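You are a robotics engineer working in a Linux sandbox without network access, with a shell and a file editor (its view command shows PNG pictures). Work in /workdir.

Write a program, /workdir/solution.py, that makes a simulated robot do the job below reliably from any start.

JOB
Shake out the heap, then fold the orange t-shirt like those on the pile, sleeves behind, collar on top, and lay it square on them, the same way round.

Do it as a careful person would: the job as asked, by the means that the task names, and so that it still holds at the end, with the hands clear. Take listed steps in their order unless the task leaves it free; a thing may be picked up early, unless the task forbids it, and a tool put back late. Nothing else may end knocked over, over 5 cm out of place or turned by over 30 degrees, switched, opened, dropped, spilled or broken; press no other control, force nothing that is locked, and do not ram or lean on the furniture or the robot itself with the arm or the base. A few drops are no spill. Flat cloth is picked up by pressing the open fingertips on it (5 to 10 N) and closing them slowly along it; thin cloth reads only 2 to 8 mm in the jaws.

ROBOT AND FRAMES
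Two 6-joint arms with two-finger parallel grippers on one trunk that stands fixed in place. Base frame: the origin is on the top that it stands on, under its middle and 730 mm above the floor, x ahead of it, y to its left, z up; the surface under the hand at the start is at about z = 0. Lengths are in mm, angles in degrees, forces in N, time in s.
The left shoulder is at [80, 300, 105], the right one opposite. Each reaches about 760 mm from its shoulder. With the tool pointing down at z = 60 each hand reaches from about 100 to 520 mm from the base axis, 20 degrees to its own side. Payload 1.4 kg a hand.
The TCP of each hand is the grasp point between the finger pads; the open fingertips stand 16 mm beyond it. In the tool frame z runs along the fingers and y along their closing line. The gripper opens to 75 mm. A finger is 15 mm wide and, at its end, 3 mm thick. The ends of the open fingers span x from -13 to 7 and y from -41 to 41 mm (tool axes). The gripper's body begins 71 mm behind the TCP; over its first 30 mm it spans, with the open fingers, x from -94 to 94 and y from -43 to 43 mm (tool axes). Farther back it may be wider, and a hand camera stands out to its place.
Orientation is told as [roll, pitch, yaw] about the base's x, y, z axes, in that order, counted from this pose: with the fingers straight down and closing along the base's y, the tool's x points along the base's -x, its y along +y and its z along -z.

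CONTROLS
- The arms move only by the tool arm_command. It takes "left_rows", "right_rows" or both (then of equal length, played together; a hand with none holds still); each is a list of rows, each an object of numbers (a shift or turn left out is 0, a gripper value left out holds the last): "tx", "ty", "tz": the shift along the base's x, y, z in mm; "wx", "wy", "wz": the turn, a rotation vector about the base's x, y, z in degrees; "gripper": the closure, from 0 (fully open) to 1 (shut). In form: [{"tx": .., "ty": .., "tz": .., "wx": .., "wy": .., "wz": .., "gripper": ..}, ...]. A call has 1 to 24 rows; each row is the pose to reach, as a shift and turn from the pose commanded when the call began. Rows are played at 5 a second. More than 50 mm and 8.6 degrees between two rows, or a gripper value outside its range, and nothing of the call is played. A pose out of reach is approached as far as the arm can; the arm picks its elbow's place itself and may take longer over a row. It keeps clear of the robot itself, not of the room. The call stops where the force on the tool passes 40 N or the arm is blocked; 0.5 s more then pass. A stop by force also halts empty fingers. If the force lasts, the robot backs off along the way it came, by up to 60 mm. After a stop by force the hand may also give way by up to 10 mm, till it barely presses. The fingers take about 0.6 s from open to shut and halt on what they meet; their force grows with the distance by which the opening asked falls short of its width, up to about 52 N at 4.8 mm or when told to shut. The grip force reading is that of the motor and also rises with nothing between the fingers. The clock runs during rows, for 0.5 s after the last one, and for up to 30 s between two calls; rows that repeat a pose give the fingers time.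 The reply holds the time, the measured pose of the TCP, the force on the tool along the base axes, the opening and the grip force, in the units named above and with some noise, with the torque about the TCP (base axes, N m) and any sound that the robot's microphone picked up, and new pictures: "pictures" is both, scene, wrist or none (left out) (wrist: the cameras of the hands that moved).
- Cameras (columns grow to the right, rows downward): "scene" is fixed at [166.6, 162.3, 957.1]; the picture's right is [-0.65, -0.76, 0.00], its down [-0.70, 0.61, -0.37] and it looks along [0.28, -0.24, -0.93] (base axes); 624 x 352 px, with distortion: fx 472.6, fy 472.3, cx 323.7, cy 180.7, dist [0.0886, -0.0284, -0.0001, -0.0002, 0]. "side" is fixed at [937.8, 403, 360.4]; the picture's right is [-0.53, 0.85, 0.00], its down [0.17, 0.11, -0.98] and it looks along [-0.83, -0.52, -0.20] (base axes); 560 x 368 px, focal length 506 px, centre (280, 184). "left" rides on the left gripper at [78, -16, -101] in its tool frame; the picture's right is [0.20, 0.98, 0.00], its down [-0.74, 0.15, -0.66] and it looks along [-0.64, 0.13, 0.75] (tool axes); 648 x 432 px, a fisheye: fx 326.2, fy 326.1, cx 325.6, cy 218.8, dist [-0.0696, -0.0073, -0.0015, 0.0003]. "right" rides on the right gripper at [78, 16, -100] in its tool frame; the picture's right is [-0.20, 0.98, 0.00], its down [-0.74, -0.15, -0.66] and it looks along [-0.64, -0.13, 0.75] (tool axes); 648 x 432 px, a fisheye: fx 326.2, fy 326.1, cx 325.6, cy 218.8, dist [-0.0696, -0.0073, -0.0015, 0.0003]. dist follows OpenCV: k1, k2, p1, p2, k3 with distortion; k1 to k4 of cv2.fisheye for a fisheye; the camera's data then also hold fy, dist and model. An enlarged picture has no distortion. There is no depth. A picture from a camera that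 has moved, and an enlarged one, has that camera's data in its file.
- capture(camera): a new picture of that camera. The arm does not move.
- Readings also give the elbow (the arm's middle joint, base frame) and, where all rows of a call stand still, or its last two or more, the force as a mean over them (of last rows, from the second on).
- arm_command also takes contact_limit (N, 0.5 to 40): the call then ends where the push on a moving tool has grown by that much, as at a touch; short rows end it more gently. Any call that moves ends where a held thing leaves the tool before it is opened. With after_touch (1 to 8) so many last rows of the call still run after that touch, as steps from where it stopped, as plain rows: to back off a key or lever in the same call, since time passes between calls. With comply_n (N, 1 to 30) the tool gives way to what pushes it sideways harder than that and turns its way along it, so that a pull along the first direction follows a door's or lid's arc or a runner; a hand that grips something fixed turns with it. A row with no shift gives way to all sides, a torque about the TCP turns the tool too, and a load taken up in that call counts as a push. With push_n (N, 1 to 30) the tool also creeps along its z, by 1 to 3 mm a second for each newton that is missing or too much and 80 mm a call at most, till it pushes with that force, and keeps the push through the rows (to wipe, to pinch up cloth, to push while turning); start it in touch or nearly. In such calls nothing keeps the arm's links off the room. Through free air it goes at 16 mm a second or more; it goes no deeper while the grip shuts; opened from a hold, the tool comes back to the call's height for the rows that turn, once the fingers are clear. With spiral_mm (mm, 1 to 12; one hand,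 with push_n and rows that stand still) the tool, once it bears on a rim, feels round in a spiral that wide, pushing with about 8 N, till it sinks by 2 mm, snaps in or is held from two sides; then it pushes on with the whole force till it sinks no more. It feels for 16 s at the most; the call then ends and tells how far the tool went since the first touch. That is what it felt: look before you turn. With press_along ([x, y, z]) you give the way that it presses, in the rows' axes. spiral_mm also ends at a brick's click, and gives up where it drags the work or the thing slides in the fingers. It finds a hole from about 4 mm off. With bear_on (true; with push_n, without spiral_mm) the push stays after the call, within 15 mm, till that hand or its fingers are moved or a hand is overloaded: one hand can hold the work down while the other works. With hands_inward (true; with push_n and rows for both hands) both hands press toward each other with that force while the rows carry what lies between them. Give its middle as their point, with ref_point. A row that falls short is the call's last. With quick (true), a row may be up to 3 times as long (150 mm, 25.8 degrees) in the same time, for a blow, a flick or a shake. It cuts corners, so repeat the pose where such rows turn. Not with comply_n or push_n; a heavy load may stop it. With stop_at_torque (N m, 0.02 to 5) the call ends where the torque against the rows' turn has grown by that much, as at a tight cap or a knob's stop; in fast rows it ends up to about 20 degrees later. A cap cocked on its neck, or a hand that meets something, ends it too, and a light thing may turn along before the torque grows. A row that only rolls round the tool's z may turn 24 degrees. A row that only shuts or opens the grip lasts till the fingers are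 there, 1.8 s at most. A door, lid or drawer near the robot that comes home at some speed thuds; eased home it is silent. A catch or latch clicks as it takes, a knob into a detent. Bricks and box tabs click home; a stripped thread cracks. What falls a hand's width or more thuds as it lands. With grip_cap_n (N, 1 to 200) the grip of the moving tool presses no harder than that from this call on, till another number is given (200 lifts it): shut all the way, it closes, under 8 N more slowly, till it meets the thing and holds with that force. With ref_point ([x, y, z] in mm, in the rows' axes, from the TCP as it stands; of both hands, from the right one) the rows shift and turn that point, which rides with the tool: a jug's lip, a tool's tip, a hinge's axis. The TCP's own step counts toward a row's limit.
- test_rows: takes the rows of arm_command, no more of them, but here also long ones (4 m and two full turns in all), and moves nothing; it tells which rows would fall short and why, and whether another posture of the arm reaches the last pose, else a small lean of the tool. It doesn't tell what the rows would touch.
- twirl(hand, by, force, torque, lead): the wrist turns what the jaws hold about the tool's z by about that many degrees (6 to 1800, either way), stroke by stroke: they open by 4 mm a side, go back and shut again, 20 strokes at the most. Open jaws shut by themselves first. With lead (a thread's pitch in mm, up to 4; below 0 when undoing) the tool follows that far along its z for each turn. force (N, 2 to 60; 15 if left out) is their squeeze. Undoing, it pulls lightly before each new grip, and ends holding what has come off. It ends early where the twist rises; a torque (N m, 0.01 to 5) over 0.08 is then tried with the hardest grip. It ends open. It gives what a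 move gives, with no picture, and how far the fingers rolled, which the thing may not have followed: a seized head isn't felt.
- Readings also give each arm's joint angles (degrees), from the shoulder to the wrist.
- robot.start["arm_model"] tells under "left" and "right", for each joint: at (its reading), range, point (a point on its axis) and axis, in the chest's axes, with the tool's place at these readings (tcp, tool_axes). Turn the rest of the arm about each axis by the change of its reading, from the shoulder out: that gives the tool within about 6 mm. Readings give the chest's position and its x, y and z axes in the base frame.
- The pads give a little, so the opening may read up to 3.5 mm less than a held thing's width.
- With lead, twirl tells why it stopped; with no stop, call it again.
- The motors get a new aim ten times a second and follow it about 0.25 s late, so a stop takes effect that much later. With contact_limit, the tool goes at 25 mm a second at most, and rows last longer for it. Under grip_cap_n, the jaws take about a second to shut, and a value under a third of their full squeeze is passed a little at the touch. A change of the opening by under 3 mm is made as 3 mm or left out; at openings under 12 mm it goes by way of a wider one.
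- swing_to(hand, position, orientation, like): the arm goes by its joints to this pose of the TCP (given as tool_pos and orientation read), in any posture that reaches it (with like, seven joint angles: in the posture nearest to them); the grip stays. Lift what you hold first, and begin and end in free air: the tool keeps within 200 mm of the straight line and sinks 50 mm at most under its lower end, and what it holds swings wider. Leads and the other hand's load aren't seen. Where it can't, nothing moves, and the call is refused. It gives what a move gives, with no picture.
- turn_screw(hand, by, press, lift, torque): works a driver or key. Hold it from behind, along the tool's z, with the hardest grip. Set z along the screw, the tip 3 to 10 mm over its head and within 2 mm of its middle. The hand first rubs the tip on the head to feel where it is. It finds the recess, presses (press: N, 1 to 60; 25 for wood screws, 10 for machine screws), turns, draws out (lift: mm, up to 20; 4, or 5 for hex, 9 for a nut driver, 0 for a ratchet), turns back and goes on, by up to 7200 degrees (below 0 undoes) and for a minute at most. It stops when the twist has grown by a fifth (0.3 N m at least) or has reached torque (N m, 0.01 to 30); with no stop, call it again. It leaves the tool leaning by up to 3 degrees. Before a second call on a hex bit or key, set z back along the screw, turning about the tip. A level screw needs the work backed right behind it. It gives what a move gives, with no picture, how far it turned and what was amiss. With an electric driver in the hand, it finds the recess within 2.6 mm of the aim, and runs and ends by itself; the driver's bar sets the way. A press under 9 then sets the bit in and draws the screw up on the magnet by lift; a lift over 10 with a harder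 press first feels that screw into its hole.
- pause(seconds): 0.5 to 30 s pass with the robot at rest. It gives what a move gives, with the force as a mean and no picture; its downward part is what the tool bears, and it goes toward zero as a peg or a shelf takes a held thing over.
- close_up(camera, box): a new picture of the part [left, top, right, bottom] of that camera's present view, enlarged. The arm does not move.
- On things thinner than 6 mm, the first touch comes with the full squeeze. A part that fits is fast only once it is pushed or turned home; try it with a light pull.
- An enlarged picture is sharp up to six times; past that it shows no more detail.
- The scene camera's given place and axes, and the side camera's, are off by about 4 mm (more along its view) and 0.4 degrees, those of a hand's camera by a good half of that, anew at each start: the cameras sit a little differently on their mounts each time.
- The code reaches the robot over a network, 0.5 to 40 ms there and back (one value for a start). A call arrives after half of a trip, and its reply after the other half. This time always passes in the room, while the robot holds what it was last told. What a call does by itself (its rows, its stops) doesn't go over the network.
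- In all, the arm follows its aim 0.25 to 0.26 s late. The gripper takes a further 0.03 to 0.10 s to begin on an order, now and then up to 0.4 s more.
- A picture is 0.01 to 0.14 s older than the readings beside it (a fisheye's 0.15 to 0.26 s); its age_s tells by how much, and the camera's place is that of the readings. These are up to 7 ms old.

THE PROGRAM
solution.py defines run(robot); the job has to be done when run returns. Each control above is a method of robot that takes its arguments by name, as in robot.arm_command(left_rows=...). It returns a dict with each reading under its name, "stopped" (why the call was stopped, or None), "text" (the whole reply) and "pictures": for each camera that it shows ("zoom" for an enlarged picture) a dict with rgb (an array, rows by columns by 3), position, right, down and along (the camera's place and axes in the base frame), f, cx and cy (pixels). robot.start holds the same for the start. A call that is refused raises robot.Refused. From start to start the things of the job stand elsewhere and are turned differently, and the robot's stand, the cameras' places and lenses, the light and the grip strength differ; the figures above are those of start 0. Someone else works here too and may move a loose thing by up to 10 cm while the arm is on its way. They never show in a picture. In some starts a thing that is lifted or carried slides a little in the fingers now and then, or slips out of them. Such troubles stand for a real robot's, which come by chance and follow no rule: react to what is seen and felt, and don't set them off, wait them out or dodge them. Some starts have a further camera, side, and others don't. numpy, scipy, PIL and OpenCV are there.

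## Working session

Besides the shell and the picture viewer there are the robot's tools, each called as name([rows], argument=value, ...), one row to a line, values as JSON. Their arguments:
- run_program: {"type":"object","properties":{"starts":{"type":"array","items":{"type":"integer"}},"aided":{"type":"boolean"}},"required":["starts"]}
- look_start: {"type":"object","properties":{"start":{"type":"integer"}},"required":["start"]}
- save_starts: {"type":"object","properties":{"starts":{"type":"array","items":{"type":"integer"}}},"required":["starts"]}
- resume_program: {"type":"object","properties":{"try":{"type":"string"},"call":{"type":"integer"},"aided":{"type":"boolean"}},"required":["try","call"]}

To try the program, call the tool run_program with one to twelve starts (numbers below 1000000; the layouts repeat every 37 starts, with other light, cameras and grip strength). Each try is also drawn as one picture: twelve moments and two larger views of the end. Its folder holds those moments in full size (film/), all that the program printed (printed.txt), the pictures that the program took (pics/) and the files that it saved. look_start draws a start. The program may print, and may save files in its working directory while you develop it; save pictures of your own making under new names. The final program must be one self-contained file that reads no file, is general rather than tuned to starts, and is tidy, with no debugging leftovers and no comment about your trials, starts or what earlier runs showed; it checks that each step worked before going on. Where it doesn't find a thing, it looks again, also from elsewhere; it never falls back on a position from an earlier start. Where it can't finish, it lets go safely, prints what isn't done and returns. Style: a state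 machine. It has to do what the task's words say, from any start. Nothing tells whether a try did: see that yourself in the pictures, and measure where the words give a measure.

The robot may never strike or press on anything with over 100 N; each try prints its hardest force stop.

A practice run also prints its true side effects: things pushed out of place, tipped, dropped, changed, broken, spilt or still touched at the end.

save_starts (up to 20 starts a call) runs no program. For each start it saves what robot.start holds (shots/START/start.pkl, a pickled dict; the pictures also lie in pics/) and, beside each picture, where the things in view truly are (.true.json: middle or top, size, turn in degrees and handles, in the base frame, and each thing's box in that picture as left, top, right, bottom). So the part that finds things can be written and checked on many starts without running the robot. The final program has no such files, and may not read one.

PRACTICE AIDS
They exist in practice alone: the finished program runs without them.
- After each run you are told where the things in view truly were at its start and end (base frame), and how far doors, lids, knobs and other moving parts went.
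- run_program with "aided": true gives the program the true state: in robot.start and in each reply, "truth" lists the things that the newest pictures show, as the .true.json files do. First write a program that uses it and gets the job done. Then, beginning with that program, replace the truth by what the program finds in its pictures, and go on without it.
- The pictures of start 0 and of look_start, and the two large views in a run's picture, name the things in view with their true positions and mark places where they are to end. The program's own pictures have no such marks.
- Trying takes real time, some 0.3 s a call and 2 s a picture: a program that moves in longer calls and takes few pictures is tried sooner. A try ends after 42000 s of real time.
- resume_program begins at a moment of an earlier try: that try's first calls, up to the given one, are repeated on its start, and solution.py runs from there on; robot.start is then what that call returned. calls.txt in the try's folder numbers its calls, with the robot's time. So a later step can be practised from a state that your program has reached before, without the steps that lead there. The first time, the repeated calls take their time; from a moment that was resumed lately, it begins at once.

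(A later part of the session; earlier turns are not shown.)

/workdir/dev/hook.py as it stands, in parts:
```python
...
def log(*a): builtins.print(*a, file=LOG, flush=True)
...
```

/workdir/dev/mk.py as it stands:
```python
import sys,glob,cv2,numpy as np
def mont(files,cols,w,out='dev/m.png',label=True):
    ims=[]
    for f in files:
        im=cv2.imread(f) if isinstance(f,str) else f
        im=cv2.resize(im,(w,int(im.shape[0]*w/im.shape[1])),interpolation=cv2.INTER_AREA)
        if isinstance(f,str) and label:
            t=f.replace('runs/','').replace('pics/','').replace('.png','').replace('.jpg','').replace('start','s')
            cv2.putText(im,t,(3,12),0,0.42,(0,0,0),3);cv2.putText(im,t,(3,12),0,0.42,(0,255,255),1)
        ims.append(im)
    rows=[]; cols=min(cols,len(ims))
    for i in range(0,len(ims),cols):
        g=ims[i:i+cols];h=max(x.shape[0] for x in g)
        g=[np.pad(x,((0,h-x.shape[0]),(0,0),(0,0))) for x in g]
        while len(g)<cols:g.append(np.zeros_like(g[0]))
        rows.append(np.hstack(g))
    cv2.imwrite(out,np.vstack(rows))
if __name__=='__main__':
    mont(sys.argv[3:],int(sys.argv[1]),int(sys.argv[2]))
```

View /workdir/dev/m.png

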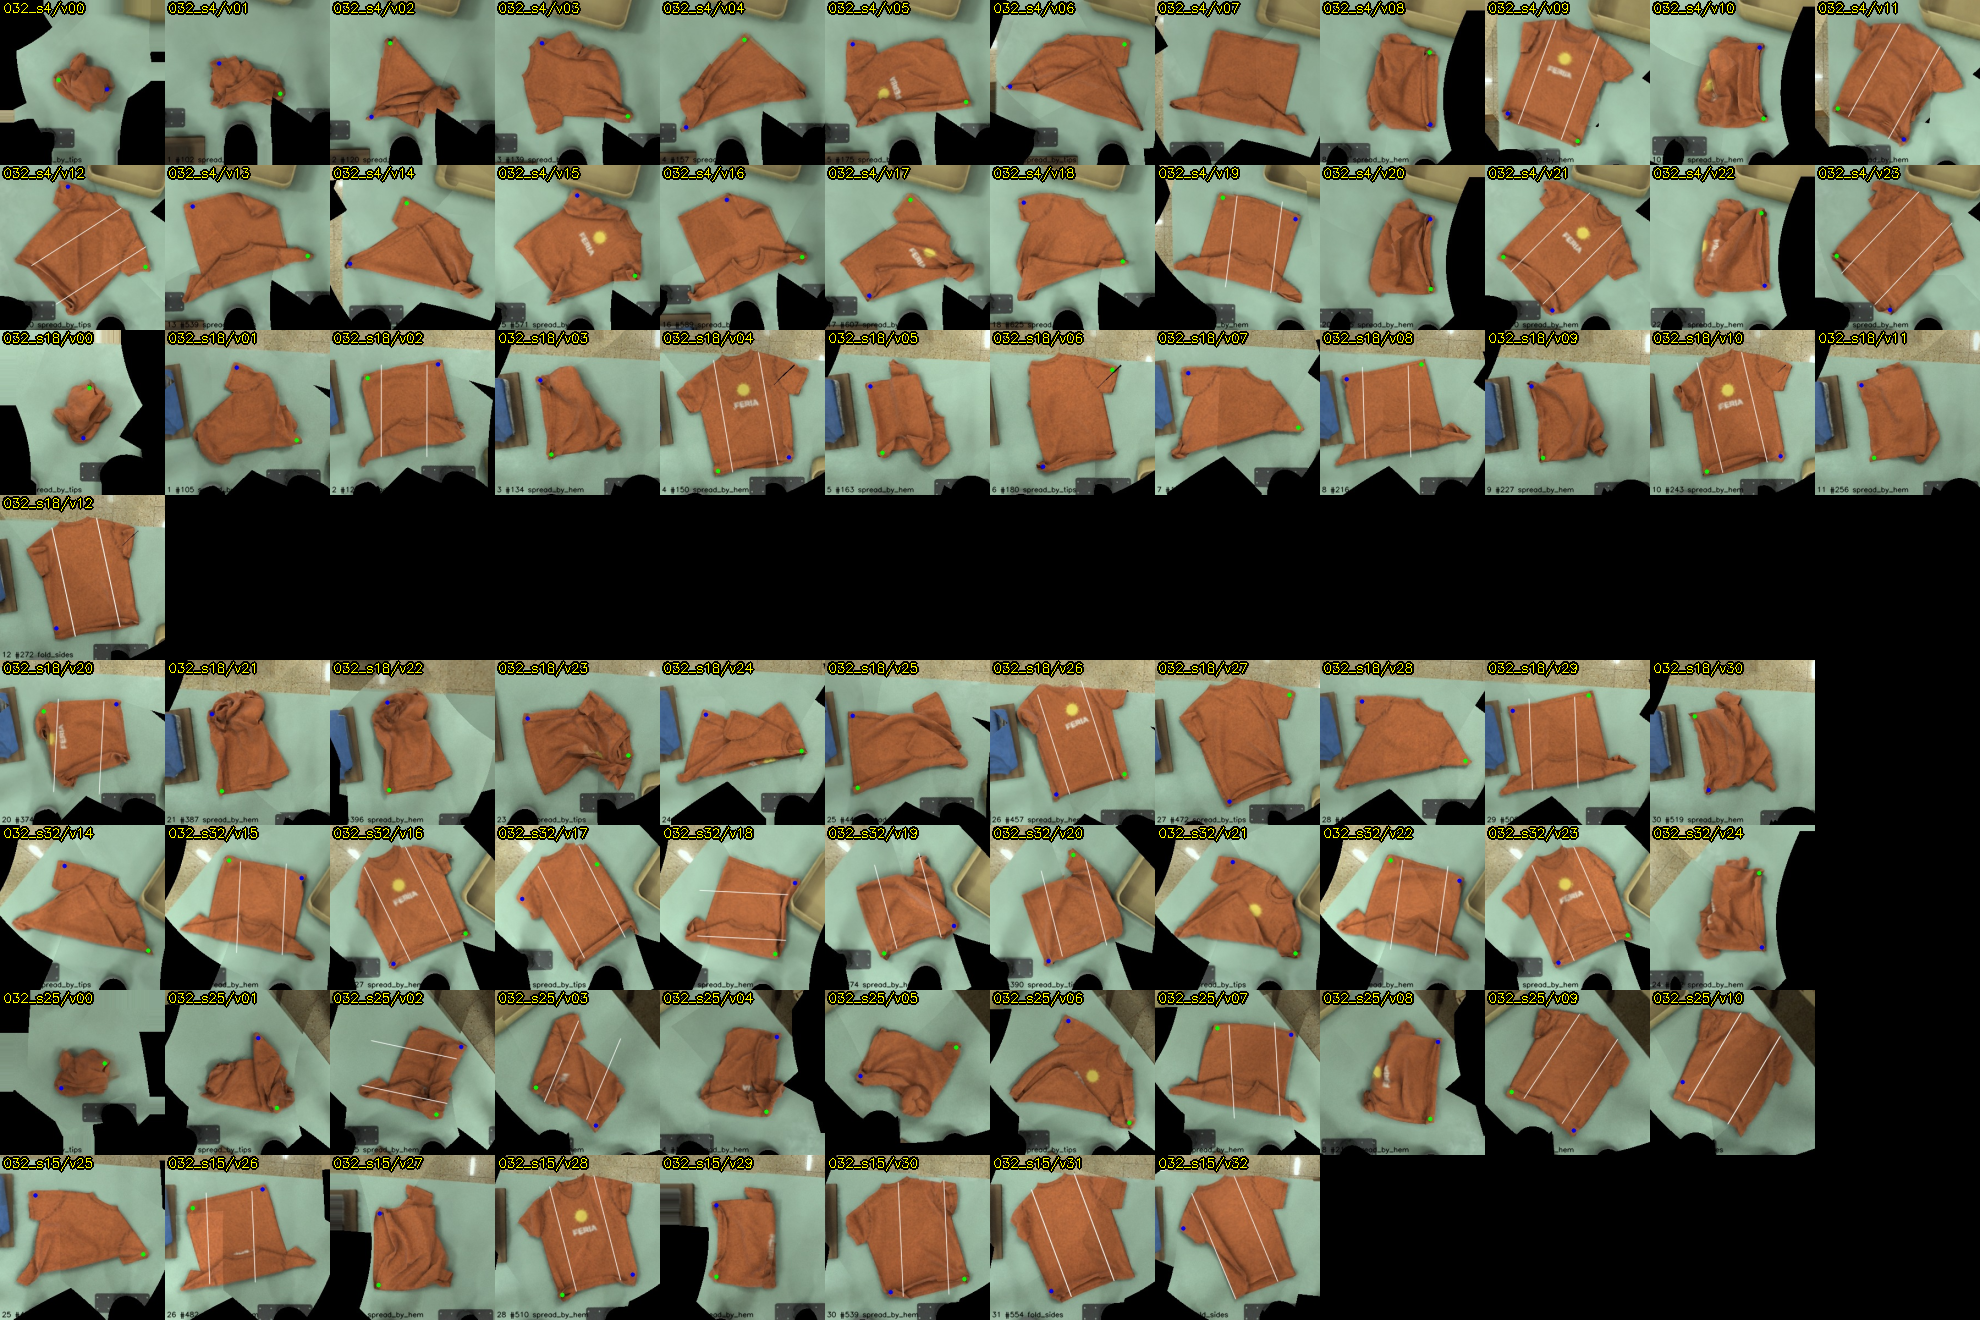

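```bash
cd /workdir; F=""; for p in 0:13 0:30 11:9 13:7 13:19 13:29 22:19 35:18 7:9 18:16 25:14 11:40; do s=${p%:*}; n=${p#*:}; k=2; [ $p = 0:13 ] && k=3; for i in 0 1 $k; do f=runs/032_start$s/v$(printf %02d $((n+i))).jpg; [ -f $f ] || f=runs/032_start$s/v$(printf %02d $n).jpg; F="$F $f"; done; done; python3 dev/mk.py 6 330 $F; for s in 0 11 13 22 35 7 18 25 6 32; do echo == $s; grep -B1 -A7 "^LOOK.*fold_hem" runs/032_start$s/log.txt | grep -E "BODY|PINCH|^  #" | sed -E 's/\(\+[^)]*\)//; s/F\[[^]]*\]//g' | cut -c1-130; done | head -120
```

```text
== 0
BODY [194, -321] 25 len 395 k 1.3 [79, 85, 84, 81, 85, 95, 100] [80, 81, 84, 91, 96, 93, 92]
PINCH [('r', (-30, 10, 0), (-30, 20, 30), 5.8), ('l', (0, -30, 0), (0, -40, 0), 6.1)]
  #266 t=470.1  l [184, -250, 27]  w30.4 r [222, -373, 20]  w30.1  
  #267 t=471.5  l [188, -249, 28]  w8.8 r [220, -371, 19]  w2.4  
  #268 t=472.7  l [188, -251, 34]  w4.2 r [222, -371, 20]  w2.4  
  #269 t=476.2  l [463, -115, 52]  w3.8 r [519, -237, 50]  w2.4  
  #270 t=479.2  l [483, -104, 132]  w28.0 r [543, -224, 126]  w26.6  
BODY [182, -303] 27 len 385 k 2.3 [89, 70, 84, 86, 86, 84, 81] [90, 92, 92, 93, 93, 88, 92]
PINCH [('r', (-30, 10, 0), (-30, 30, 30), 7.3), ('l', (0, -20, -15), (0, -30, 15), 7.2)]
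  #505 t=933.2  l [163, -243, 33]  w45.5 r [218, -352, 20]  w44.8  
  #506 t=935.4  l [168, -243, 29]  w1.8 r [220, -350, 20]  w3.1  
  #507 t=936.1  l [167, -242, 32]  w1.8 r [221, -349, 22]  w3.1  
  #508 t=939.8  l [427, -106, 52]  w1.8 r [489, -220, 46]  w3.1  
  #509 t=942.5  l [452, -88, 137]  w25.5 r [513, -208, 128]  w27.3  
== 11
BODY [156, -272] 8 len 404 k 2.8 [80, 91, 95, 100, 99, 96, 94] [80, 83, 84, 86, 82, 89, 92]
PINCH [('l', (0, -40, -15), (15, -60, 0), 16.8), ('r', (30, 20, -15), (30, -20, 30), 12.8)]
  #208 t=340.9  l [304, -134, 185]  w45.2 r [188, -335, 156]  w45.2  
  #209 t=346.2  l [146, -229, 47]  w8.6 r [168, -337, 20]  w8.7  
  #210 t=347.5  l [146, -229, 46]  w2.7 r [168, -337, 20]  w2.7  
  #211 t=348.2  l [147, -229, 49]  w2.7 r [168, -336, 21]  w2.7  
  #212 t=352.2  l [492, -164, 62]  w2.7 r [518, -280, 58]  w2.7  
  #213 t=354.8  l [516, -158, 152]  w26.6 r [542, -282, 144]  w26.8  
BODY [149, -272] 11 len 387 k 2.4 [82, 84, 79, 90, 96, 97, 91] [82, 83, 82, 77, 84, 92, 93]
PINCH [('l', (-30, -40, -15), (-30, -30, 30), 13.5), ('r', (30, 20, -15), (30, 0, 30), 11.9)]
  #493 t=887.0  l [290, -138, 189]  w44.6 r [216, -320, 156]  w44.6  
  #494 t=890.9  l [139, -226, 48]  w44.5 r [167, -335, 22]  w44.5  ODD ["left hand out of reach, approached as far as the arm can:
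  #495 t=896.6  l [142, -199, 122]  w40.5 r [160, -332, 143]  w39.7  
  #496 t=899.4  l [301, 489, 286]  w0.0 r [453, -207, 235]  w0.0  
  #497 t=900.7  l [176, 524, 295]  w0.0 r [501, -160, 247]  w0.0  
BODY [140, -264] 10 len 393 k 2.2 [85, 81, 76, 83, 91, 93, 88] [84, 91, 91, 87, 90, 97, 96]
PINCH [('l', (-15, -40, -15), (0, -50, 0), 16.3), ('r', (30, 20, -15), (30, -10, 30), 14.0)]
  #505 t=914.9  l [208, -158, 124]  w45.0 r [169, -316, 128]  w45.4  
  #506 t=918.6  l [130, -218, 48]  w44.8 r [164, -326, 21]  w45.2  ODD ["left hand out of reach, approached as far as the arm can:
  #507 t=924.9  l [139, -184, 114]  w39.7 r [160, -322, 138]  w40.1  
  #508 t=928.1  l [240, 522, 280]  w0.0 r [389, -159, 265]  w0.0  
  #509 t=929.2  l [178, 535, 288]  w0.0 r [402, -135, 271]  w0.0  
BODY [142, -270] 10 len 391 k 1.8 [83, 82, 82, 90, 96, 98, 93] [82, 86, 87, 80, 85, 92, 93]
PINCH [('l', (0, -40, -15), (15, -50, -15), 16.1), ('r', (30, 20, -15), (30, -20, 15), 11.0)]
  #517 t=945.0  l [137, -222, 45]  w44.5 r [176, -333, 19]  w44.5  
  #518 t=945.7  l [137, -223, 45]  w44.5 r [176, -333, 19]  w44.5  ODD ["left hand out of reach, approached as far as the arm can:
  #519 t=950.1  l [129, -173, 105]  w39.9 r [170, -328, 137]  w40.1  
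  #520 t=952.9  l [310, 517, 262]  w0.0 r [295, -174, 219]  w0.0  
  #521 t=954.2  l [174, 536, 278]  w0.0 r [290, -97, 231]  w0.0  
BODY [170, -231] 24 len 388 k 1.8 [79, 87, 90, 91, 92, 90, 91] [79, 84, 89, 92, 97, 103, 102]
PINCH [('l', (-15, -30, 0), (-15, -20, 15), 4.7), ('r', (0, 20, 0), (0, 20, 30), 5.9)]
  #633 t=1170.3  l [143, -185, 43]  w45.2 r [203, -292, 20]  w45.0  ODD ['stops so far: 1, the hardest at 101 N']
  #634 t=1172.1  l [153, -186, 46]  w7.8 r [204, -291, 20]  w8.6  ODD ['stops so far: 1, the hardest at 101 N']
  #635 t=1173.3  l [153, -188, 50]  w2.1 r [204, -289, 22]  w8.4  ODD ['stops so far: 1, the hardest at 101 N']
  #636 t=1177.1  l [435, -56, 59]  w1.9 r [486, -166, 54]  w5.5  ODD ['stops so far: 1, the hardest at 101 N']
  #637 t=1179.6  l [459, -35, 150]  w25.8 r [505, -154, 137]  w29.4  ODD ['stops so far: 1, the hardest at 101 N']
== 13
BODY [187, -305] 30 len 406 k 4.0 [75, 82, 88, 88, 92, 94, 96] [76, 76, 78, 83, 85, 84, 85]
PINCH [('l', (-75, 40, 0), (-75, -20, -30), 48.1), ('r', (-30, 0, 0), (-30, 10, 30), 7.6)]
  #183 t=279.5  l [362, -100, 200]  w45.0 r [263, -368, 165]  w44.6  
  #184 t=284.8  l [167, -246, 29]  w3.8 r [217, -365, 23]  w2.5  
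  #185 t=285.6  l [167, -247, 33]  w3.6 r [221, -364, 27]  w2.5  
  #186 t=289.7  l [458, -71, 59]  w3.6 r [529, -173, 61]  w2.5  
  #187 t=292.8  l [479, -56, 131]  w27.6 r [551, -167, 161]  w26.4  
BODY [199, -300] 32 len 380 k 2.5 [90, 93, 95, 94, 91, 100, 103] [92, 88, 91, 88, 84, 84, 77]
PINCH [('r', (-30, 20, 0), (-30, 30, 30), 21.4), ('l', (-75, 40, 0), (-60, 0, -15), 14.1)]
  #350 t=623.6  l [310, -151, 191]  w45.2 r [211, -394, 167]  w44.6  
  #351 t=628.4  l [178, -242, 30]  w8.4 r [232, -368, 24]  w8.6  
  #352 t=629.6  l [177, -242, 35]  w7.8 r [233, -366, 26]  w5.5  
  #353 t=633.6  l [429, -84, 62]  w7.4 r [495, -192, 59]  w5.5  
  #354 t=636.1  l [448, -65, 138]  w31.5 r [517, -181, 146]  w29.4  
BODY [184, -296] 28 len 367 k 2.5 [90, 83, 84, 84, 85, 87, 95] [89, 72, 79, 87, 89, 83, 91]
PINCH [('l', (-75, 40, 0), (-75, -10, -30), 17.9), ('r', (-30, 0, 0), (-30, 20, 15), 4.7)]
  #484 t=897.0  l [158, -238, 32]  w45.4 r [212, -361, 28]  w45.2  
  #485 t=899.6  l [161, -242, 32]  w8.9 r [214, -361, 28]  w5.5  
  #486 t=900.3  l [158, -241, 37]  w8.0 r [215, -360, 31]  w5.3  
  #487 t=904.2  l [402, -104, 59]  w4.9 r [475, -212, 59]  w5.3  
  #488 t=906.8  l [431, -85, 146]  w29.1 r [493, -199, 150]  w29.3  
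== 22
BODY [140, -320] 6 len 403 k 3.6 [85, 86, 87, 86, 84, 83, 97] [84, 91, 95, 96, 99, 98, 97]
PINCH [('l', (-60, -50, 0), (-90, 30, 45), 24.1), ('r', (15, 30, 0), (15, -10, 30), 10.6)]
  #340 t=609.0  l [409, -56, 222]  w45.4 r [200, -361, 171]  w44.7  
  #341 t=614.1  l [143, -264, 32]  w3.0 r [156, -381, 27]  w3.1  
  #342 t=615.0  l [144, -264, 36]  w3.0 r [156, -379, 29]  w3.1  
  #343 t=619.2  l [481, -224, 74]  w2.4 r [496, -341, 58]  w3.0  
  #344 t=621.7  l [508, -216, 159]  w26.4 r [520, -337, 138]  w27.0  
== 35
BODY [149, -260] 12 len 395 k 1.5 [85, 87, 89, 89, 86, 85, 97] [85, 84, 89, 88, 88, 85, 83]
PINCH [('l', (-45, -50, 0), (-30, -40, 30), 16.7), ('r', (15, 20, -15), (15, -10, 30), 12.2)]
  #336 t=598.6  l [358, -13, 193]  w45.4 r [194, -334, 162]  w44.5  
  #337 t=604.5  l [152, -171, 10]  w16.6 r [160, -334, 20]  w13.8  
  #338 t=605.5  l [154, -174, 12]  w2.4 r [160, -334, 20]  w2.8  
  #339 t=606.3  l [152, -173, 15]  w2.3 r [160, -333, 20]  w2.8  
  #340 t=610.2  l [483, -98, 42]  w2.3 r [500, -257, 56]  w2.8  
  #341 t=613.8  l [506, -88, 118]  w26.3 r [527, -254, 146]  w26.7  
== 7
BODY [136, -260] 0 len 388 k 4.0 [75, 79, 84, 88, 88, 92, 97] [73, 79, 86, 88, 88, 102, 99]
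PINCH [('r', (30, 30, -15), (30, 0, 30), 14.1), ('l', (-15, -40, 0), (-15, -40, 45), 14.5)]
  #222 t=372.5  l [225, -148, 155]  w45.2 r [190, -327, 144]  w45.2  
  #223 t=377.6  l [151, -194, 23]  w8.6 r [169, -316, 27]  w2.3  
  #224 t=378.9  l [151, -195, 26]  w4.7 r [168, -316, 27]  w2.3  
  #225 t=382.6  l [445, -189, 47]  w4.7 r [449, -327, 54]  w2.3  
  #226 t=385.9  l [472, -188, 127]  w28.5 r [475, -327, 137]  w26.1  
== 18
BODY [133, -220] 12 len 410 k 2.6 [83, 86, 85, 85, 84, 87, 96] [83, 85, 82, 86, 92, 90, 85]
PINCH [('l', (0, -30, -15), (0, -40, 15), 9.7), ('r', (45, 30, -15), (45, -30, 30), 19.5)]
  #319 t=571.9  l [121, -160, 35]  w45.4 r [158, -274, 28]  w45.1  
  #320 t=574.6  l [125, -164, 28]  w2.5 r [156, -270, 23]  w2.8  
  #321 t=575.4  l [125, -166, 30]  w2.2 r [155, -270, 23]  w2.8  
  #322 t=579.4  l [474, -79, 50]  w2.2 r [498, -202, 50]  w2.5  
  #323 t=582.7  l [501, -66, 129]  w26.3 r [521, -193, 133]  w26.6  
== 25
BODY [181, 233] -28 len 384 k 2.7 [94, 80, 77, 70, 74, 82, 88] [92, 94, 98, 100, 100, 95, 99]
PINCH [('r', (-15, -20, 15), (-30, -20, 15), 9.0), ('l', (0, 20, 0), (0, 0, -30), 5.4)]
  #291 t=529.3  l [214, 291, 20]  w23.6 r [157, 181, 30]  w23.2  
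  #292 t=530.4  l [215, 289, 20]  w3.0 r [160, 181, 29]  w2.7  
  #293 t=531.2  l [215, 286, 22]  w3.0 r [160, 182, 31]  w2.7  
  #294 t=535.5  l [484, 136, 54]  w2.7 r [436, 26, 45]  w2.3  
  #295 t=538.6  l [506, 123, 142]  w27.0 r [458, 10, 130]  w26.2  
== 6
BODY [195, -295] 24 len 408 k 2.4 [79, 83, 86, 86, 84, 78, 79] [80, 84, 89, 93, 91, 89, 91]
PINCH [('l', (-75, 40, 0), (-60, -10, -45), 17.9), ('r', (-30, -10, 0), (-30, -40, -30), 10.9)]
  #200 t=319.1  l [375, -81, 207]  w45.0 r [260, -365, 169]  w45.3  
  #201 t=323.5  l [187, -239, 20]  w4.7 r [215, -356, 19]  w2.5  
```

View /workdir/dev/m.png

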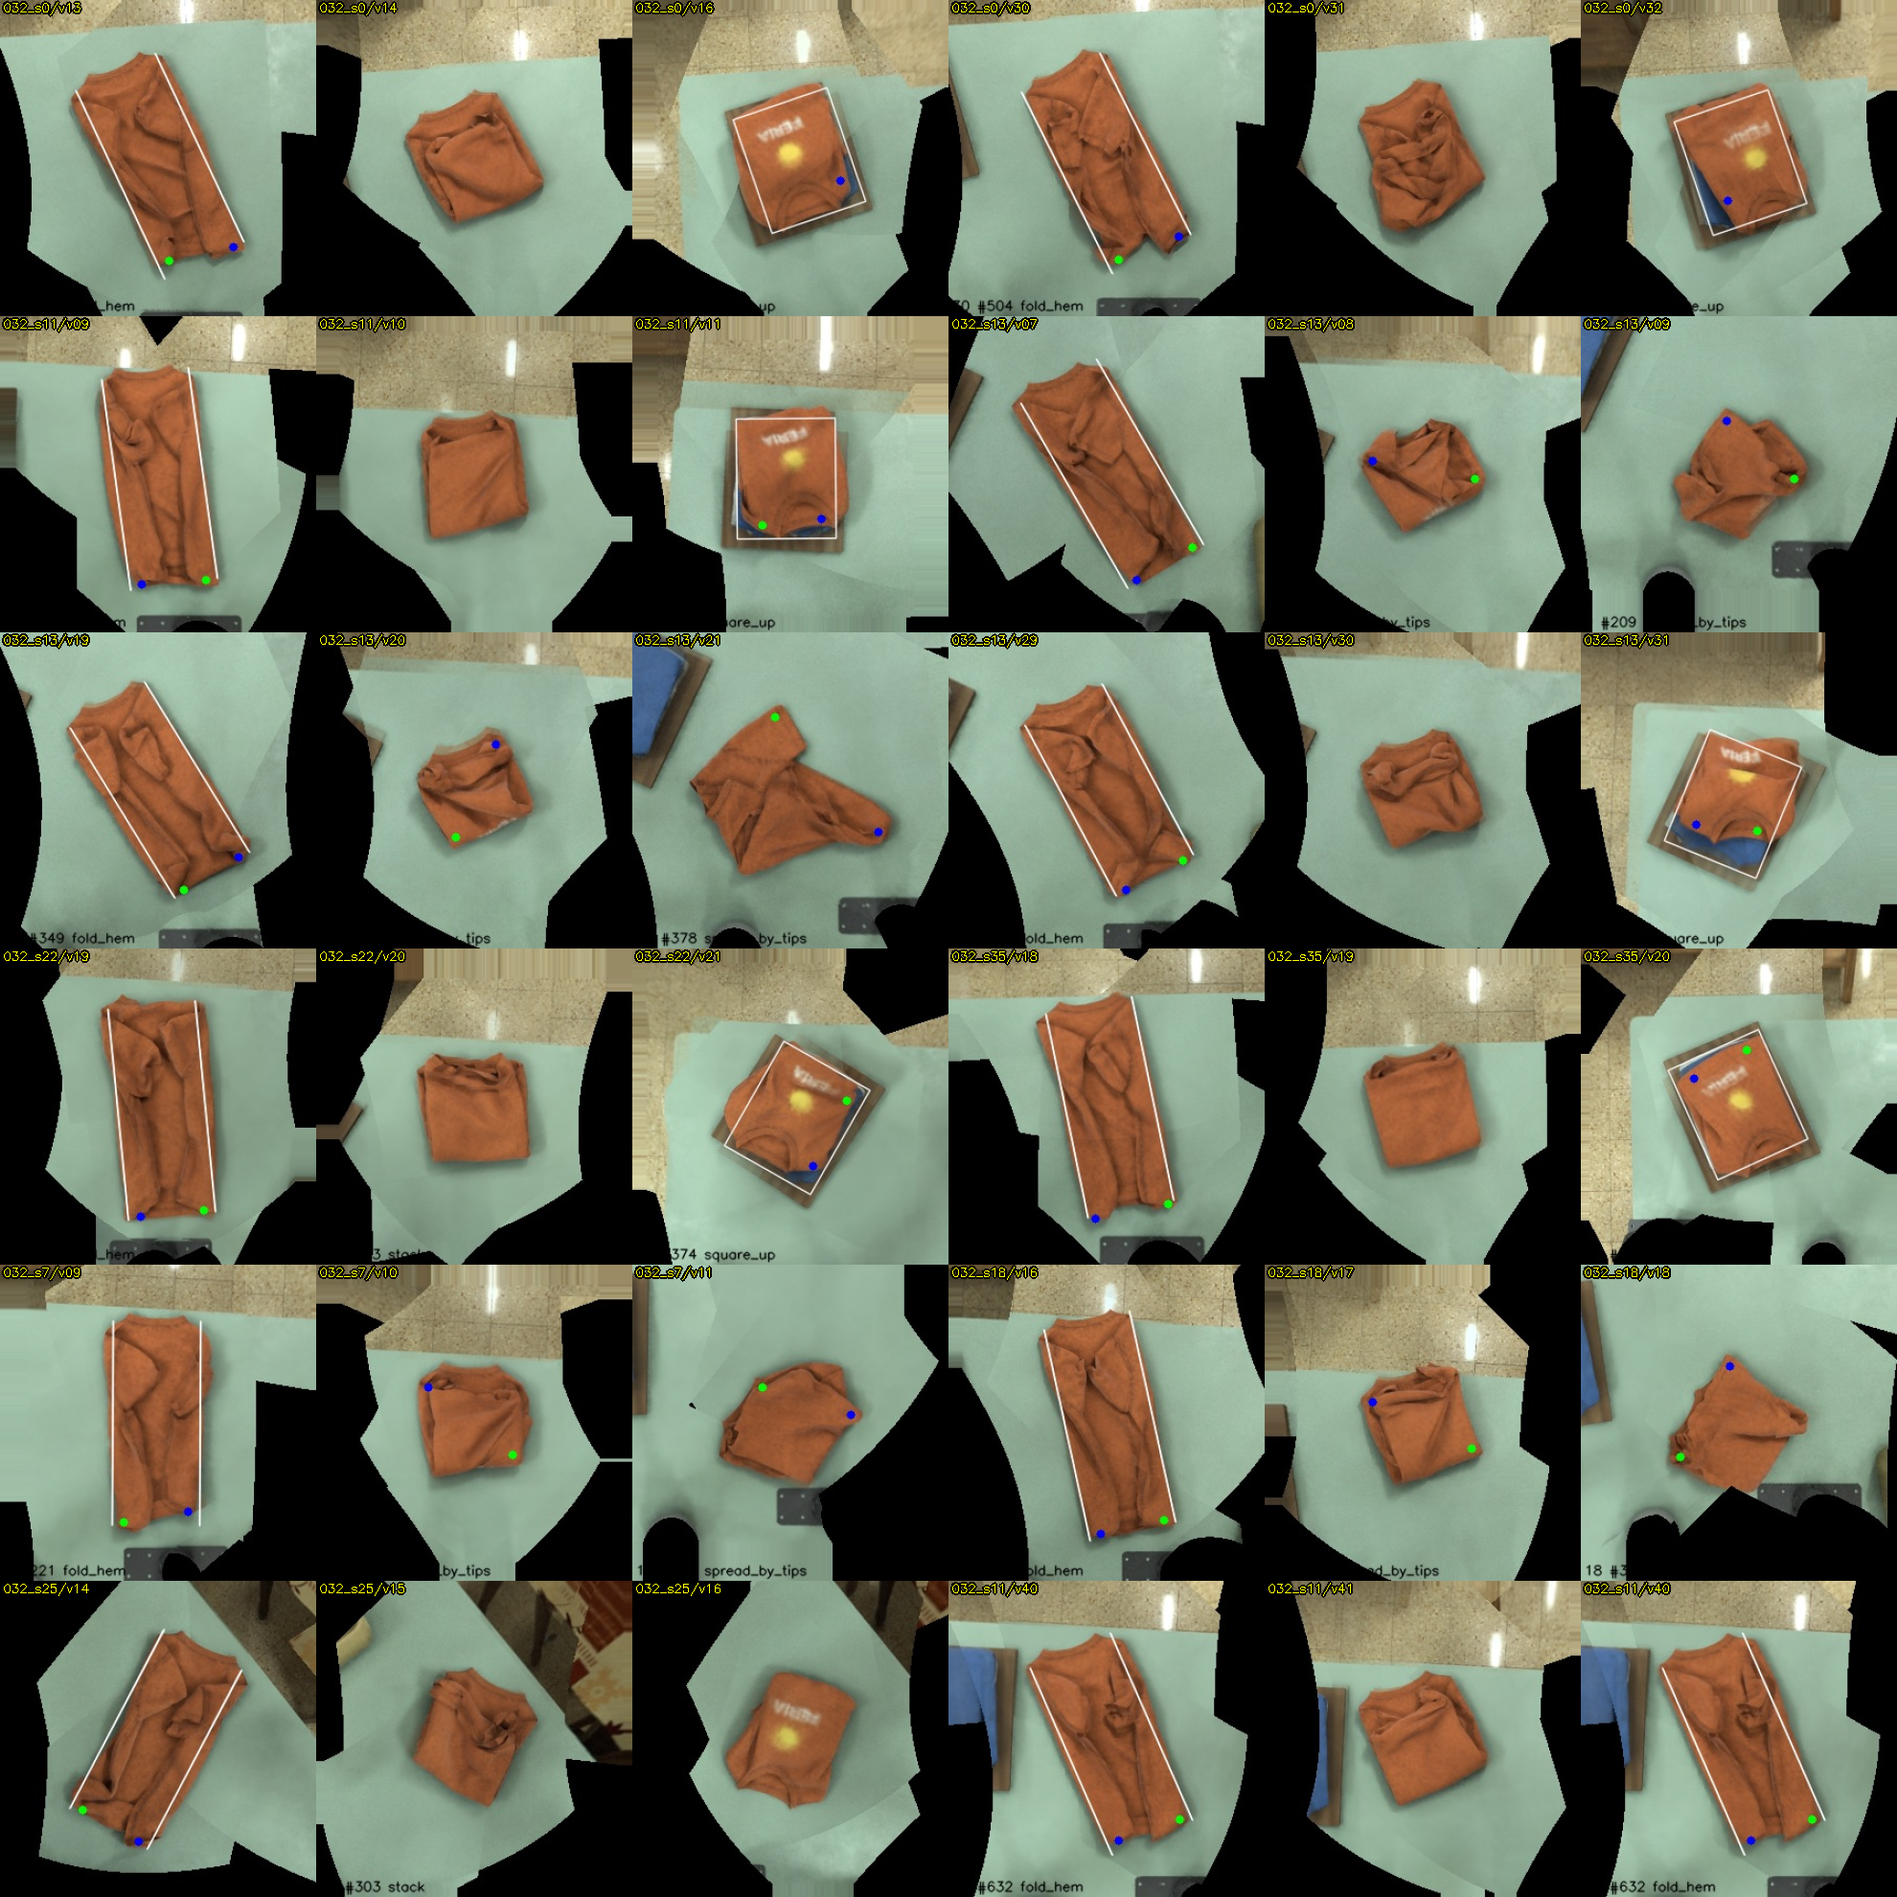

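```bash
cd /workdir; for s in 0 11 13 22 35 6; do echo == $s; grep -E "^OVERHANG|^LACKS|^PILE" runs/032_start$s/log.txt | sed -E 's/far,left,near,right//; s/^LACKS \[\[.*\]\] \(/   T /' | cut -c1-150; done | head -70; cat > dev/t21.py <<'EOF'
import re,glob,sys,numpy as np
for f in sorted(glob.glob(f'runs/{sys.argv[1]}_*/log.txt')):
    last=None; o=[]
    for l in open(f):
        m=re.match(r'  #.* l (\[.*?\]) F.*? w([\d.]+) r (\[.*?\]) F.*? w([\d.]+)',l)
        if m:
            a,b=np.array(eval(m[1])),np.array(eval(m[3]))
            if .9<float(m[2])<15 and .9<float(m[4])<15: last=(a,b)
        if l.startswith('PINCH'): last=None
        if l.startswith('BODY') and last:
            m=re.match(r'BODY (\[.*?\]) (-?\d+) len (\d+) k ([\d.]+)',l); a,b=last; d=a-b; br=np.arctan2(d[1],d[0])-np.pi/2; mid=(a+b)[:2]/2; e=np.array(eval(m[1]))-mid
            if abs(np.degrees(br)-int(m[2]))<25: o.append(f'({mid[0]:.0f},{mid[1]:.0f}) {np.degrees(br):.0f} sp{np.hypot(*d[:2]):.0f}: du {e@[np.cos(br),np.sin(br)]:.0f} dv {e@[-np.sin(br),np.cos(br)]:.0f} db {int(m[2])-np.degrees(br):.0f} L{m[3]} k{m[4]}')
            last=None
    print(f.split('/')[1],*o,sep='\n   ')
EOF
python3 dev/t21.py 032
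```

```text
== 0
PILE [432, 171] 18.6 ('truth at', [-1, -1], -0.6)
PILE [432, 171] 19.7 ('truth at', [-2, -1], -1.7)
PILE [432, 171] 18.9 ('truth at', [-1, -1], -0.9)
OVERHANG  [19, 26, 6, -3] b [3, 1, 9, 3] skew 1 fill 0.85 collar 7 3.6 flaw 1.04 True 94.0
   T [[-24, -38, 57], [-16, 50, 52], [-33, 88, 69], [-15, 7, 68]], [-108, 13])
OVERHANG  [19, 19, 5, 8] b [4, 1, 11, 3] skew 2 fill 0.86 collar -17 2.7 flaw 1.09 True 92.0
   T [[-26, -41, 55], [-15, 49, 51], [-35, 77, 70], [-16, -5, 67]], [-105, -15])
OVERHANG  [13, 18, 10, 5] b [1, 2, 6, 3] skew 0 fill 0.87 collar -11 3.5 flaw 0.94 True 93.0
   T [[-27, -41, 55], [-15, 49, 51], [-50, 69, 65], [-20, -4, 59]], [-118, -14])
PILE [432, 170] 19.0 ('truth at', [-2, 0], -1.0)
OVERHANG  [17, 10, 20, 16] b [3, 20, 8, 3] skew 7 fill 0.78 collar -30 5.0 flaw 1.49 True 98.0
   T [[-10, -78, 62], [2, 30, 57], [-29, 37, 53], [3, -5, 66]], [-124, -31])
OVERHANG  [15, 11, 19, 14] b [4, 13, 10, 3] skew 5 fill 0.83 collar 11 3.8 flaw 1.35 True 97.0
   T [[-11, -77, 63], [2, 30, 57], [-29, 47, 51], [4, -3, 65]], [-122, -3])
OVERHANG  [16, 10, 18, 14] b [5, 8, 9, 8] skew 1 fill 0.83 collar 26 3.3 flaw 1.37 True 100.0
   T [[-13, -78, 63], [2, 32, 58], [-28, 54, 51], [3, -1, 63]], [-121, 19])
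OVERHANG  [16, 9, 20, 14] b [7, 7, 10, 8] skew 0 fill 0.82 collar 20 3.0 flaw 1.45 True 98.0
   T [[-19, -79, 62], [2, 31, 57], [-28, 54, 50], [0, -1, 63]], [-124, 13])
== 11
PILE [401, 145] 0.5 ('truth at', [-1, -1], -2.5)
PILE [401, 145] 0.5 ('truth at', [-1, -1], -2.5)
OVERHANG  [21, 4, 5, 23] b [3, 6, 13, 2] skew 7 fill 0.81 collar -30 1.9 flaw 1.21 True 95.0
   T [[-29, -72, 53], [-41, 34, 58], [-38, 31, 66], [-27, -49, 62]], [-93, -36])
OVERHANG  [9, 8, 19, 17] b [1, 10, 14, 1] skew 5 fill 0.82 collar -32 3.2 flaw 1.28 True 93.0
   T [[-31, -72, 52], [-43, 34, 54], [-40, 31, 58], [-40, -40, 58]], [-112, -35])
OVERHANG  [9, 8, 21, 13] b [2, 4, 9, 2] skew 5 fill 0.85 collar -6 3.5 flaw 1.18 True 98.0
   T [[-31, -71, 52], [-43, 37, 54], [-42, 38, 60], [-37, -32, 56]], [-116, -14])
OVERHANG  [13, 12, 12, 13] b [0, 3, 10, 2] skew 3 fill 0.87 collar -5 2.7 flaw 1.02 True 96.0
   T [[-31, -71, 53], [-35, 38, 57], [-34, 38, 63], [-36, -31, 58]], [-108, -7])
PILE [397, 142] -1.0 ('truth at', [1, -1], -1.0)
== 13
PILE [474, 202] -21.7 ('truth at', [-1, 0], -2.3)
PILE [474, 202] -22.4 ('truth at', [-1, 0], -1.6)
OVERHANG  [32, 8, -30, 24] b [10, 4, 8, 8] skew 8 fill 0.76 collar -34 1.9 flaw 1.37 True 103.0
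   T [[4, -102, 31], [-52, 102, 60], [6, -8, 62], [23, -61, 82]], [-52, -38])
OVERHANG  [16, 11, 18, 18] b [25, 3, 11, 3] skew 7 fill 0.79 collar -33 4.5 flaw 1.41 True 97.0
   T [[-4, -103, 23], [-62, 102, 54], [-20, -8, 67], [-21, -56, 71]], [-111, -37])
OVERHANG  [20, 10, 3, 15] b [14, 2, 9, 1] skew 4 fill 0.83 collar -29 5.5 flaw 1.16 True 92.0
   T [[-4, -102, 23], [-53, 101, 55], [-7, -7, 66], [-14, -55, 70]], [-101, -31])
OVERHANG  [14, 11, 17, 14] b [25, 3, 9, 1] skew 5 fill 0.82 collar -25 4.6 flaw 1.37 True 94.0
   T [[-3, -103, 21], [-58, 105, 57], [-23, -6, 64], [-27, -52, 68]], [-117, -28])
OVERHANG  [20, 11, -1, 14] b [13, 2, 8, 2] skew 2 fill 0.83 collar -9 6.2 flaw 1.00 True 94.0
   T [[-1, -101, 22], [-47, 103, 57], [-7, -5, 62], [-17, -51, 68]], [-101, -24])
OVERHANG  [13, 10, 18, 15] b [19, 2, 10, 1] skew 4 fill 0.83 collar -20 4.3 flaw 1.25 True 94.0
   T [[-4, -102, 19], [-54, 103, 57], [-23, -5, 60], [-31, -49, 64]], [-119, -24])
== 22
PILE [407, 88] -30.5 ('truth at', [-2, 0], -0.5)
PILE [405, 88] -29.7 ('truth at', [0, 1], -1.3)
OVERHANG  [2, 37, -7, -2] b [2, 5, 6, 8] skew -2 fill 0.82 collar -4 5.5 flaw 1.47 True 111.0
   T [[-42, -37, 52], [-57, 104, 53], [-22, 34, 62], [-37, 1, 65]], [-100, 18])
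OVERHANG  [19, 28, -11, 16] b [4, 8, 8, 2] skew 2 fill 0.81 collar -24 2.2 flaw 1.74 True 99.0
   T [[-42, -45, 51], [-56, 95, 51], [-21, 31, 56], [-30, -17, 68]], [-93, -15])
OVERHANG  [12, 26, 8, 11] b [4, 5, 8, 4] skew 2 fill 0.83 collar -18 2.3 flaw 1.45 True 100.0
   T [[-45, -43, 52], [-57, 95, 51], [-20, 30, 54], [-37, -14, 65]], [-105, -8])
== 35
PILE [330, 160] 24.5 ('truth at', [-4, 0], -0.5)
PILE [329, 159] 24.4 ('truth at', [-3, 0], -0.4)
OVERHANG  [-8, -2, 18, -6] b [2, 4, 6, 2] skew 1 fill 0.91 collar -13 3.3 flaw 0.73 True 97.0
   T [[-83, -64, 58], [-74, 61, 56], [-80, 36, 75], [-32, 3, 64]], [-121, -15])
OVERHANG  [14, 7, -6, -2] b [2, 8, 8, 2] skew -1 fill 0.87 collar -14 1.9 flaw 0.64 True 94.0
   T [[-70, -59, 57], [-59, 69, 59], [-58, 43, 73], [-14, 4, 63]], [-95, -9])
OVERHANG  [7, 6, 11, 0] b [2, 6, 9, 1] skew 1 fill 0.86 collar -12 2.6 flaw 0.72 True 92.0
   T [[-71, -57, 54], [-61, 71, 55], [-65, 38, 59], [-16, 5, 62]], [-107, -7])
OVERHANG  [9, 18, 3, -3] b [1, 12, 8, 2] skew -2 fill 0.83 collar -6 2.3 flaw 0.85 True 89.0
   T [[-69, -54, 54], [-46, 80, 56], [-53, 48, 61], [-11, 8, 62]], [-99, 5])
OVERHANG  [9, 4, 3, 5] b [2, 2, 11, 1] skew 0 fill 0.88 collar -23 2.6 flaw 0.90 True 94.0
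   T [[-68, -80, 55], [-51, 73, 55], [-55, 33, 57], [-14, -1, 62]], [-100, -22])
OVERHANG  [4, 4, 9, 9] b [2, 1, 9, 3] skew 2 fill 0.88 collar -22 2.9 flaw 0.88 True 93.0
   T [[-69, -81, 54], [-51, 73, 54], [-61, 29, 56], [-17, -1, 61]], [-107, -20])
032_start0
   (232,-296) 21 sp260: du -29 dv -7 db -6 L362 k3.4
   (230,-296) 22 sp251: du -46 dv -17 db 10 L385 k2.3
   (230,-300) 20 sp279: du -33 dv -10 db 11 L388 k2.0
   (229,-300) 20 sp277: du -22 dv 3 db 7 L386 k2.8
   (229,-300) 20 sp276: du -15 dv -3 db 6 L381 k2.2
   (229,-298) 21 sp239: du -40 dv -17 db 11 L380 k2.5
   (230,-303) 20 sp256: du -9 dv -5 db 10 L366 k1.5
032_start11
   (185,-274) 9 sp257: du -25 dv 16 db -0 L403 k3.2
   (184,-274) 10 sp263: du -16 dv 11 db 1 L388 k2.6
   (205,-234) 23 sp259: du -14 dv 21 db 1 L379 k2.4
032_start13
   (221,-269) 24 sp282: du -25 dv -5 db 6 L397 k3.5
   (220,-272) 24 sp284: du -15 dv -4 db 7 L358 k1.6
   (221,-270) 24 sp277: du -25 dv -9 db 7 L379 k1.6
   (222,-266) 25 sp281: du -44 dv -5 db 3 L373 k3.0
032_start15
   (190,-220) 9 sp294: du -44 dv -14 db 6 L421 k4.2
   (190,-219) 9 sp293: du -36 dv -10 db 6 L417 k2.2
   (191,-220) 9 sp291: du -55 dv -12 db 8 L423 k5.2
   (360,10) -17 sp301: du -40 dv -82 db 11 L200 k4.7
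   (189,-220) 9 sp295: du -38 dv -5 db -1 L413 k4.9
   (190,-220) 8 sp296: du -45 dv -8 db 3 L422 k5.0
   (191,-221) 8 sp293: du -18 dv -21 db 6 L393 k3.2
   (190,-221) 9 sp290: du -67 dv -1 db -6 L416 k3.9
   (191,-218) 9 sp293: du -42 dv -12 db 11 L415 k2.2
032_start18
   (170,-214) 14 sp265: du -44 dv 6 db -4 L414 k1.8
   (172,-211) 14 sp258: du -36 dv 2 db -1 L412 k2.5
   (172,-210) 14 sp268: du -31 dv 3 db -2 L404 k1.5
   (192,-161) 20 sp256: du -14 dv -1 db -2 L381 k2.5
032_start22
   (189,-312) 9 sp254: du -30 dv 6 db -6 L369 k4.3
   (190,-311) 9 sp255: du -16 dv -1 db -2 L367 k5.1
   (190,-312) 9 sp268: du -47 dv 4 db -6 L398 k3.7
   (194,-309) 13 sp252: du -27 dv 10 db -13 L347 k3.1
   (188,-308) 11 sp237: du -16 dv -9 db 2 L343 k1.8
032_start25
   (206,228) -31 sp256: du -15 dv -8 db 8 L320 k26.0
   (202,226) -31 sp255: du -29 dv -3 db -2 L368 k3.9
   (202,222) -31 sp257: du -11 dv 1 db -0 L372 k1.8
   (204,223) -32 sp257: du -34 dv -7 db -3 L390 k3.5
032_start32
   (141,14) 27 sp273: du -22 dv 9 db -4 L397 k3.6
   (138,15) 27 sp280: du -35 dv 2 db 0 L418 k3.4
   (141,14) 27 sp276: du -20 dv 12 db -1 L381 k1.5
   (140,14) 28 sp221: du -35 dv 14 db -1 L374 k1.9
   (142,17) 29 sp269: du -16 dv 18 db -14 L317 k26.2
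   (144,17) 28 sp272: du -21 dv 7 db -14 L320 k14.5
   (141,15) 26 sp275: du -23 dv 5 db -2 L379 k1.4
   (140,14) 26 sp269: du -32 dv 16 db -2 L373 k3.0
032_start35
   (188,-242) 9 sp295: du -47 dv -13 db -2 L417 k3.5
   (188,-242) 9 sp294: du -50 dv -11 db 3 L412 k4.4
   (189,-240) 8 sp300: du -34 dv -10 db 4 L394 k1.1
032_start4
   (182,264) -23 sp265: du -28 dv 2 db 3 L400 k2.2
   (184,264) -24 sp261: du -31 dv 6 db -5 L385 k3.9
   (164,222) -45 sp277: du -24 dv 8 db -12 L388 k3.2
   (162,225) -47 sp277: du -34 dv 2 db 2 L405 k1.7
   (164,224) -47 sp274: du -38 dv 6 db 4 L408 k1.5
032_start6
   (238,-264) 23 sp278: du -64 dv -24 db 14 L401 k4.1
   (237,-264) 22 sp280: du -49 dv -8 db -1 L410 k3.7
   (237,-264) 22 sp248: du -53 dv 2 db -8 L397 k4.6
   (237,-266) 22 sp252: du -41 dv -7 db 4 L394 k3.5
   (188,-302) 13 sp124: du -5 dv 5 db 12 L410 k4.1
032_start7
   (186,-254) 13 sp272: du -29 dv -4 db -10 L371 k3.0
   (185,-254) 13 sp275: du -36 dv -4 db 0 L403 k2.9
   (190,-258) 13 sp284: du -35 dv -1 db -11 L393 k3.1
   (190,-258) 12 sp284: du -37 dv 2 db -3 L401 k3.2
```

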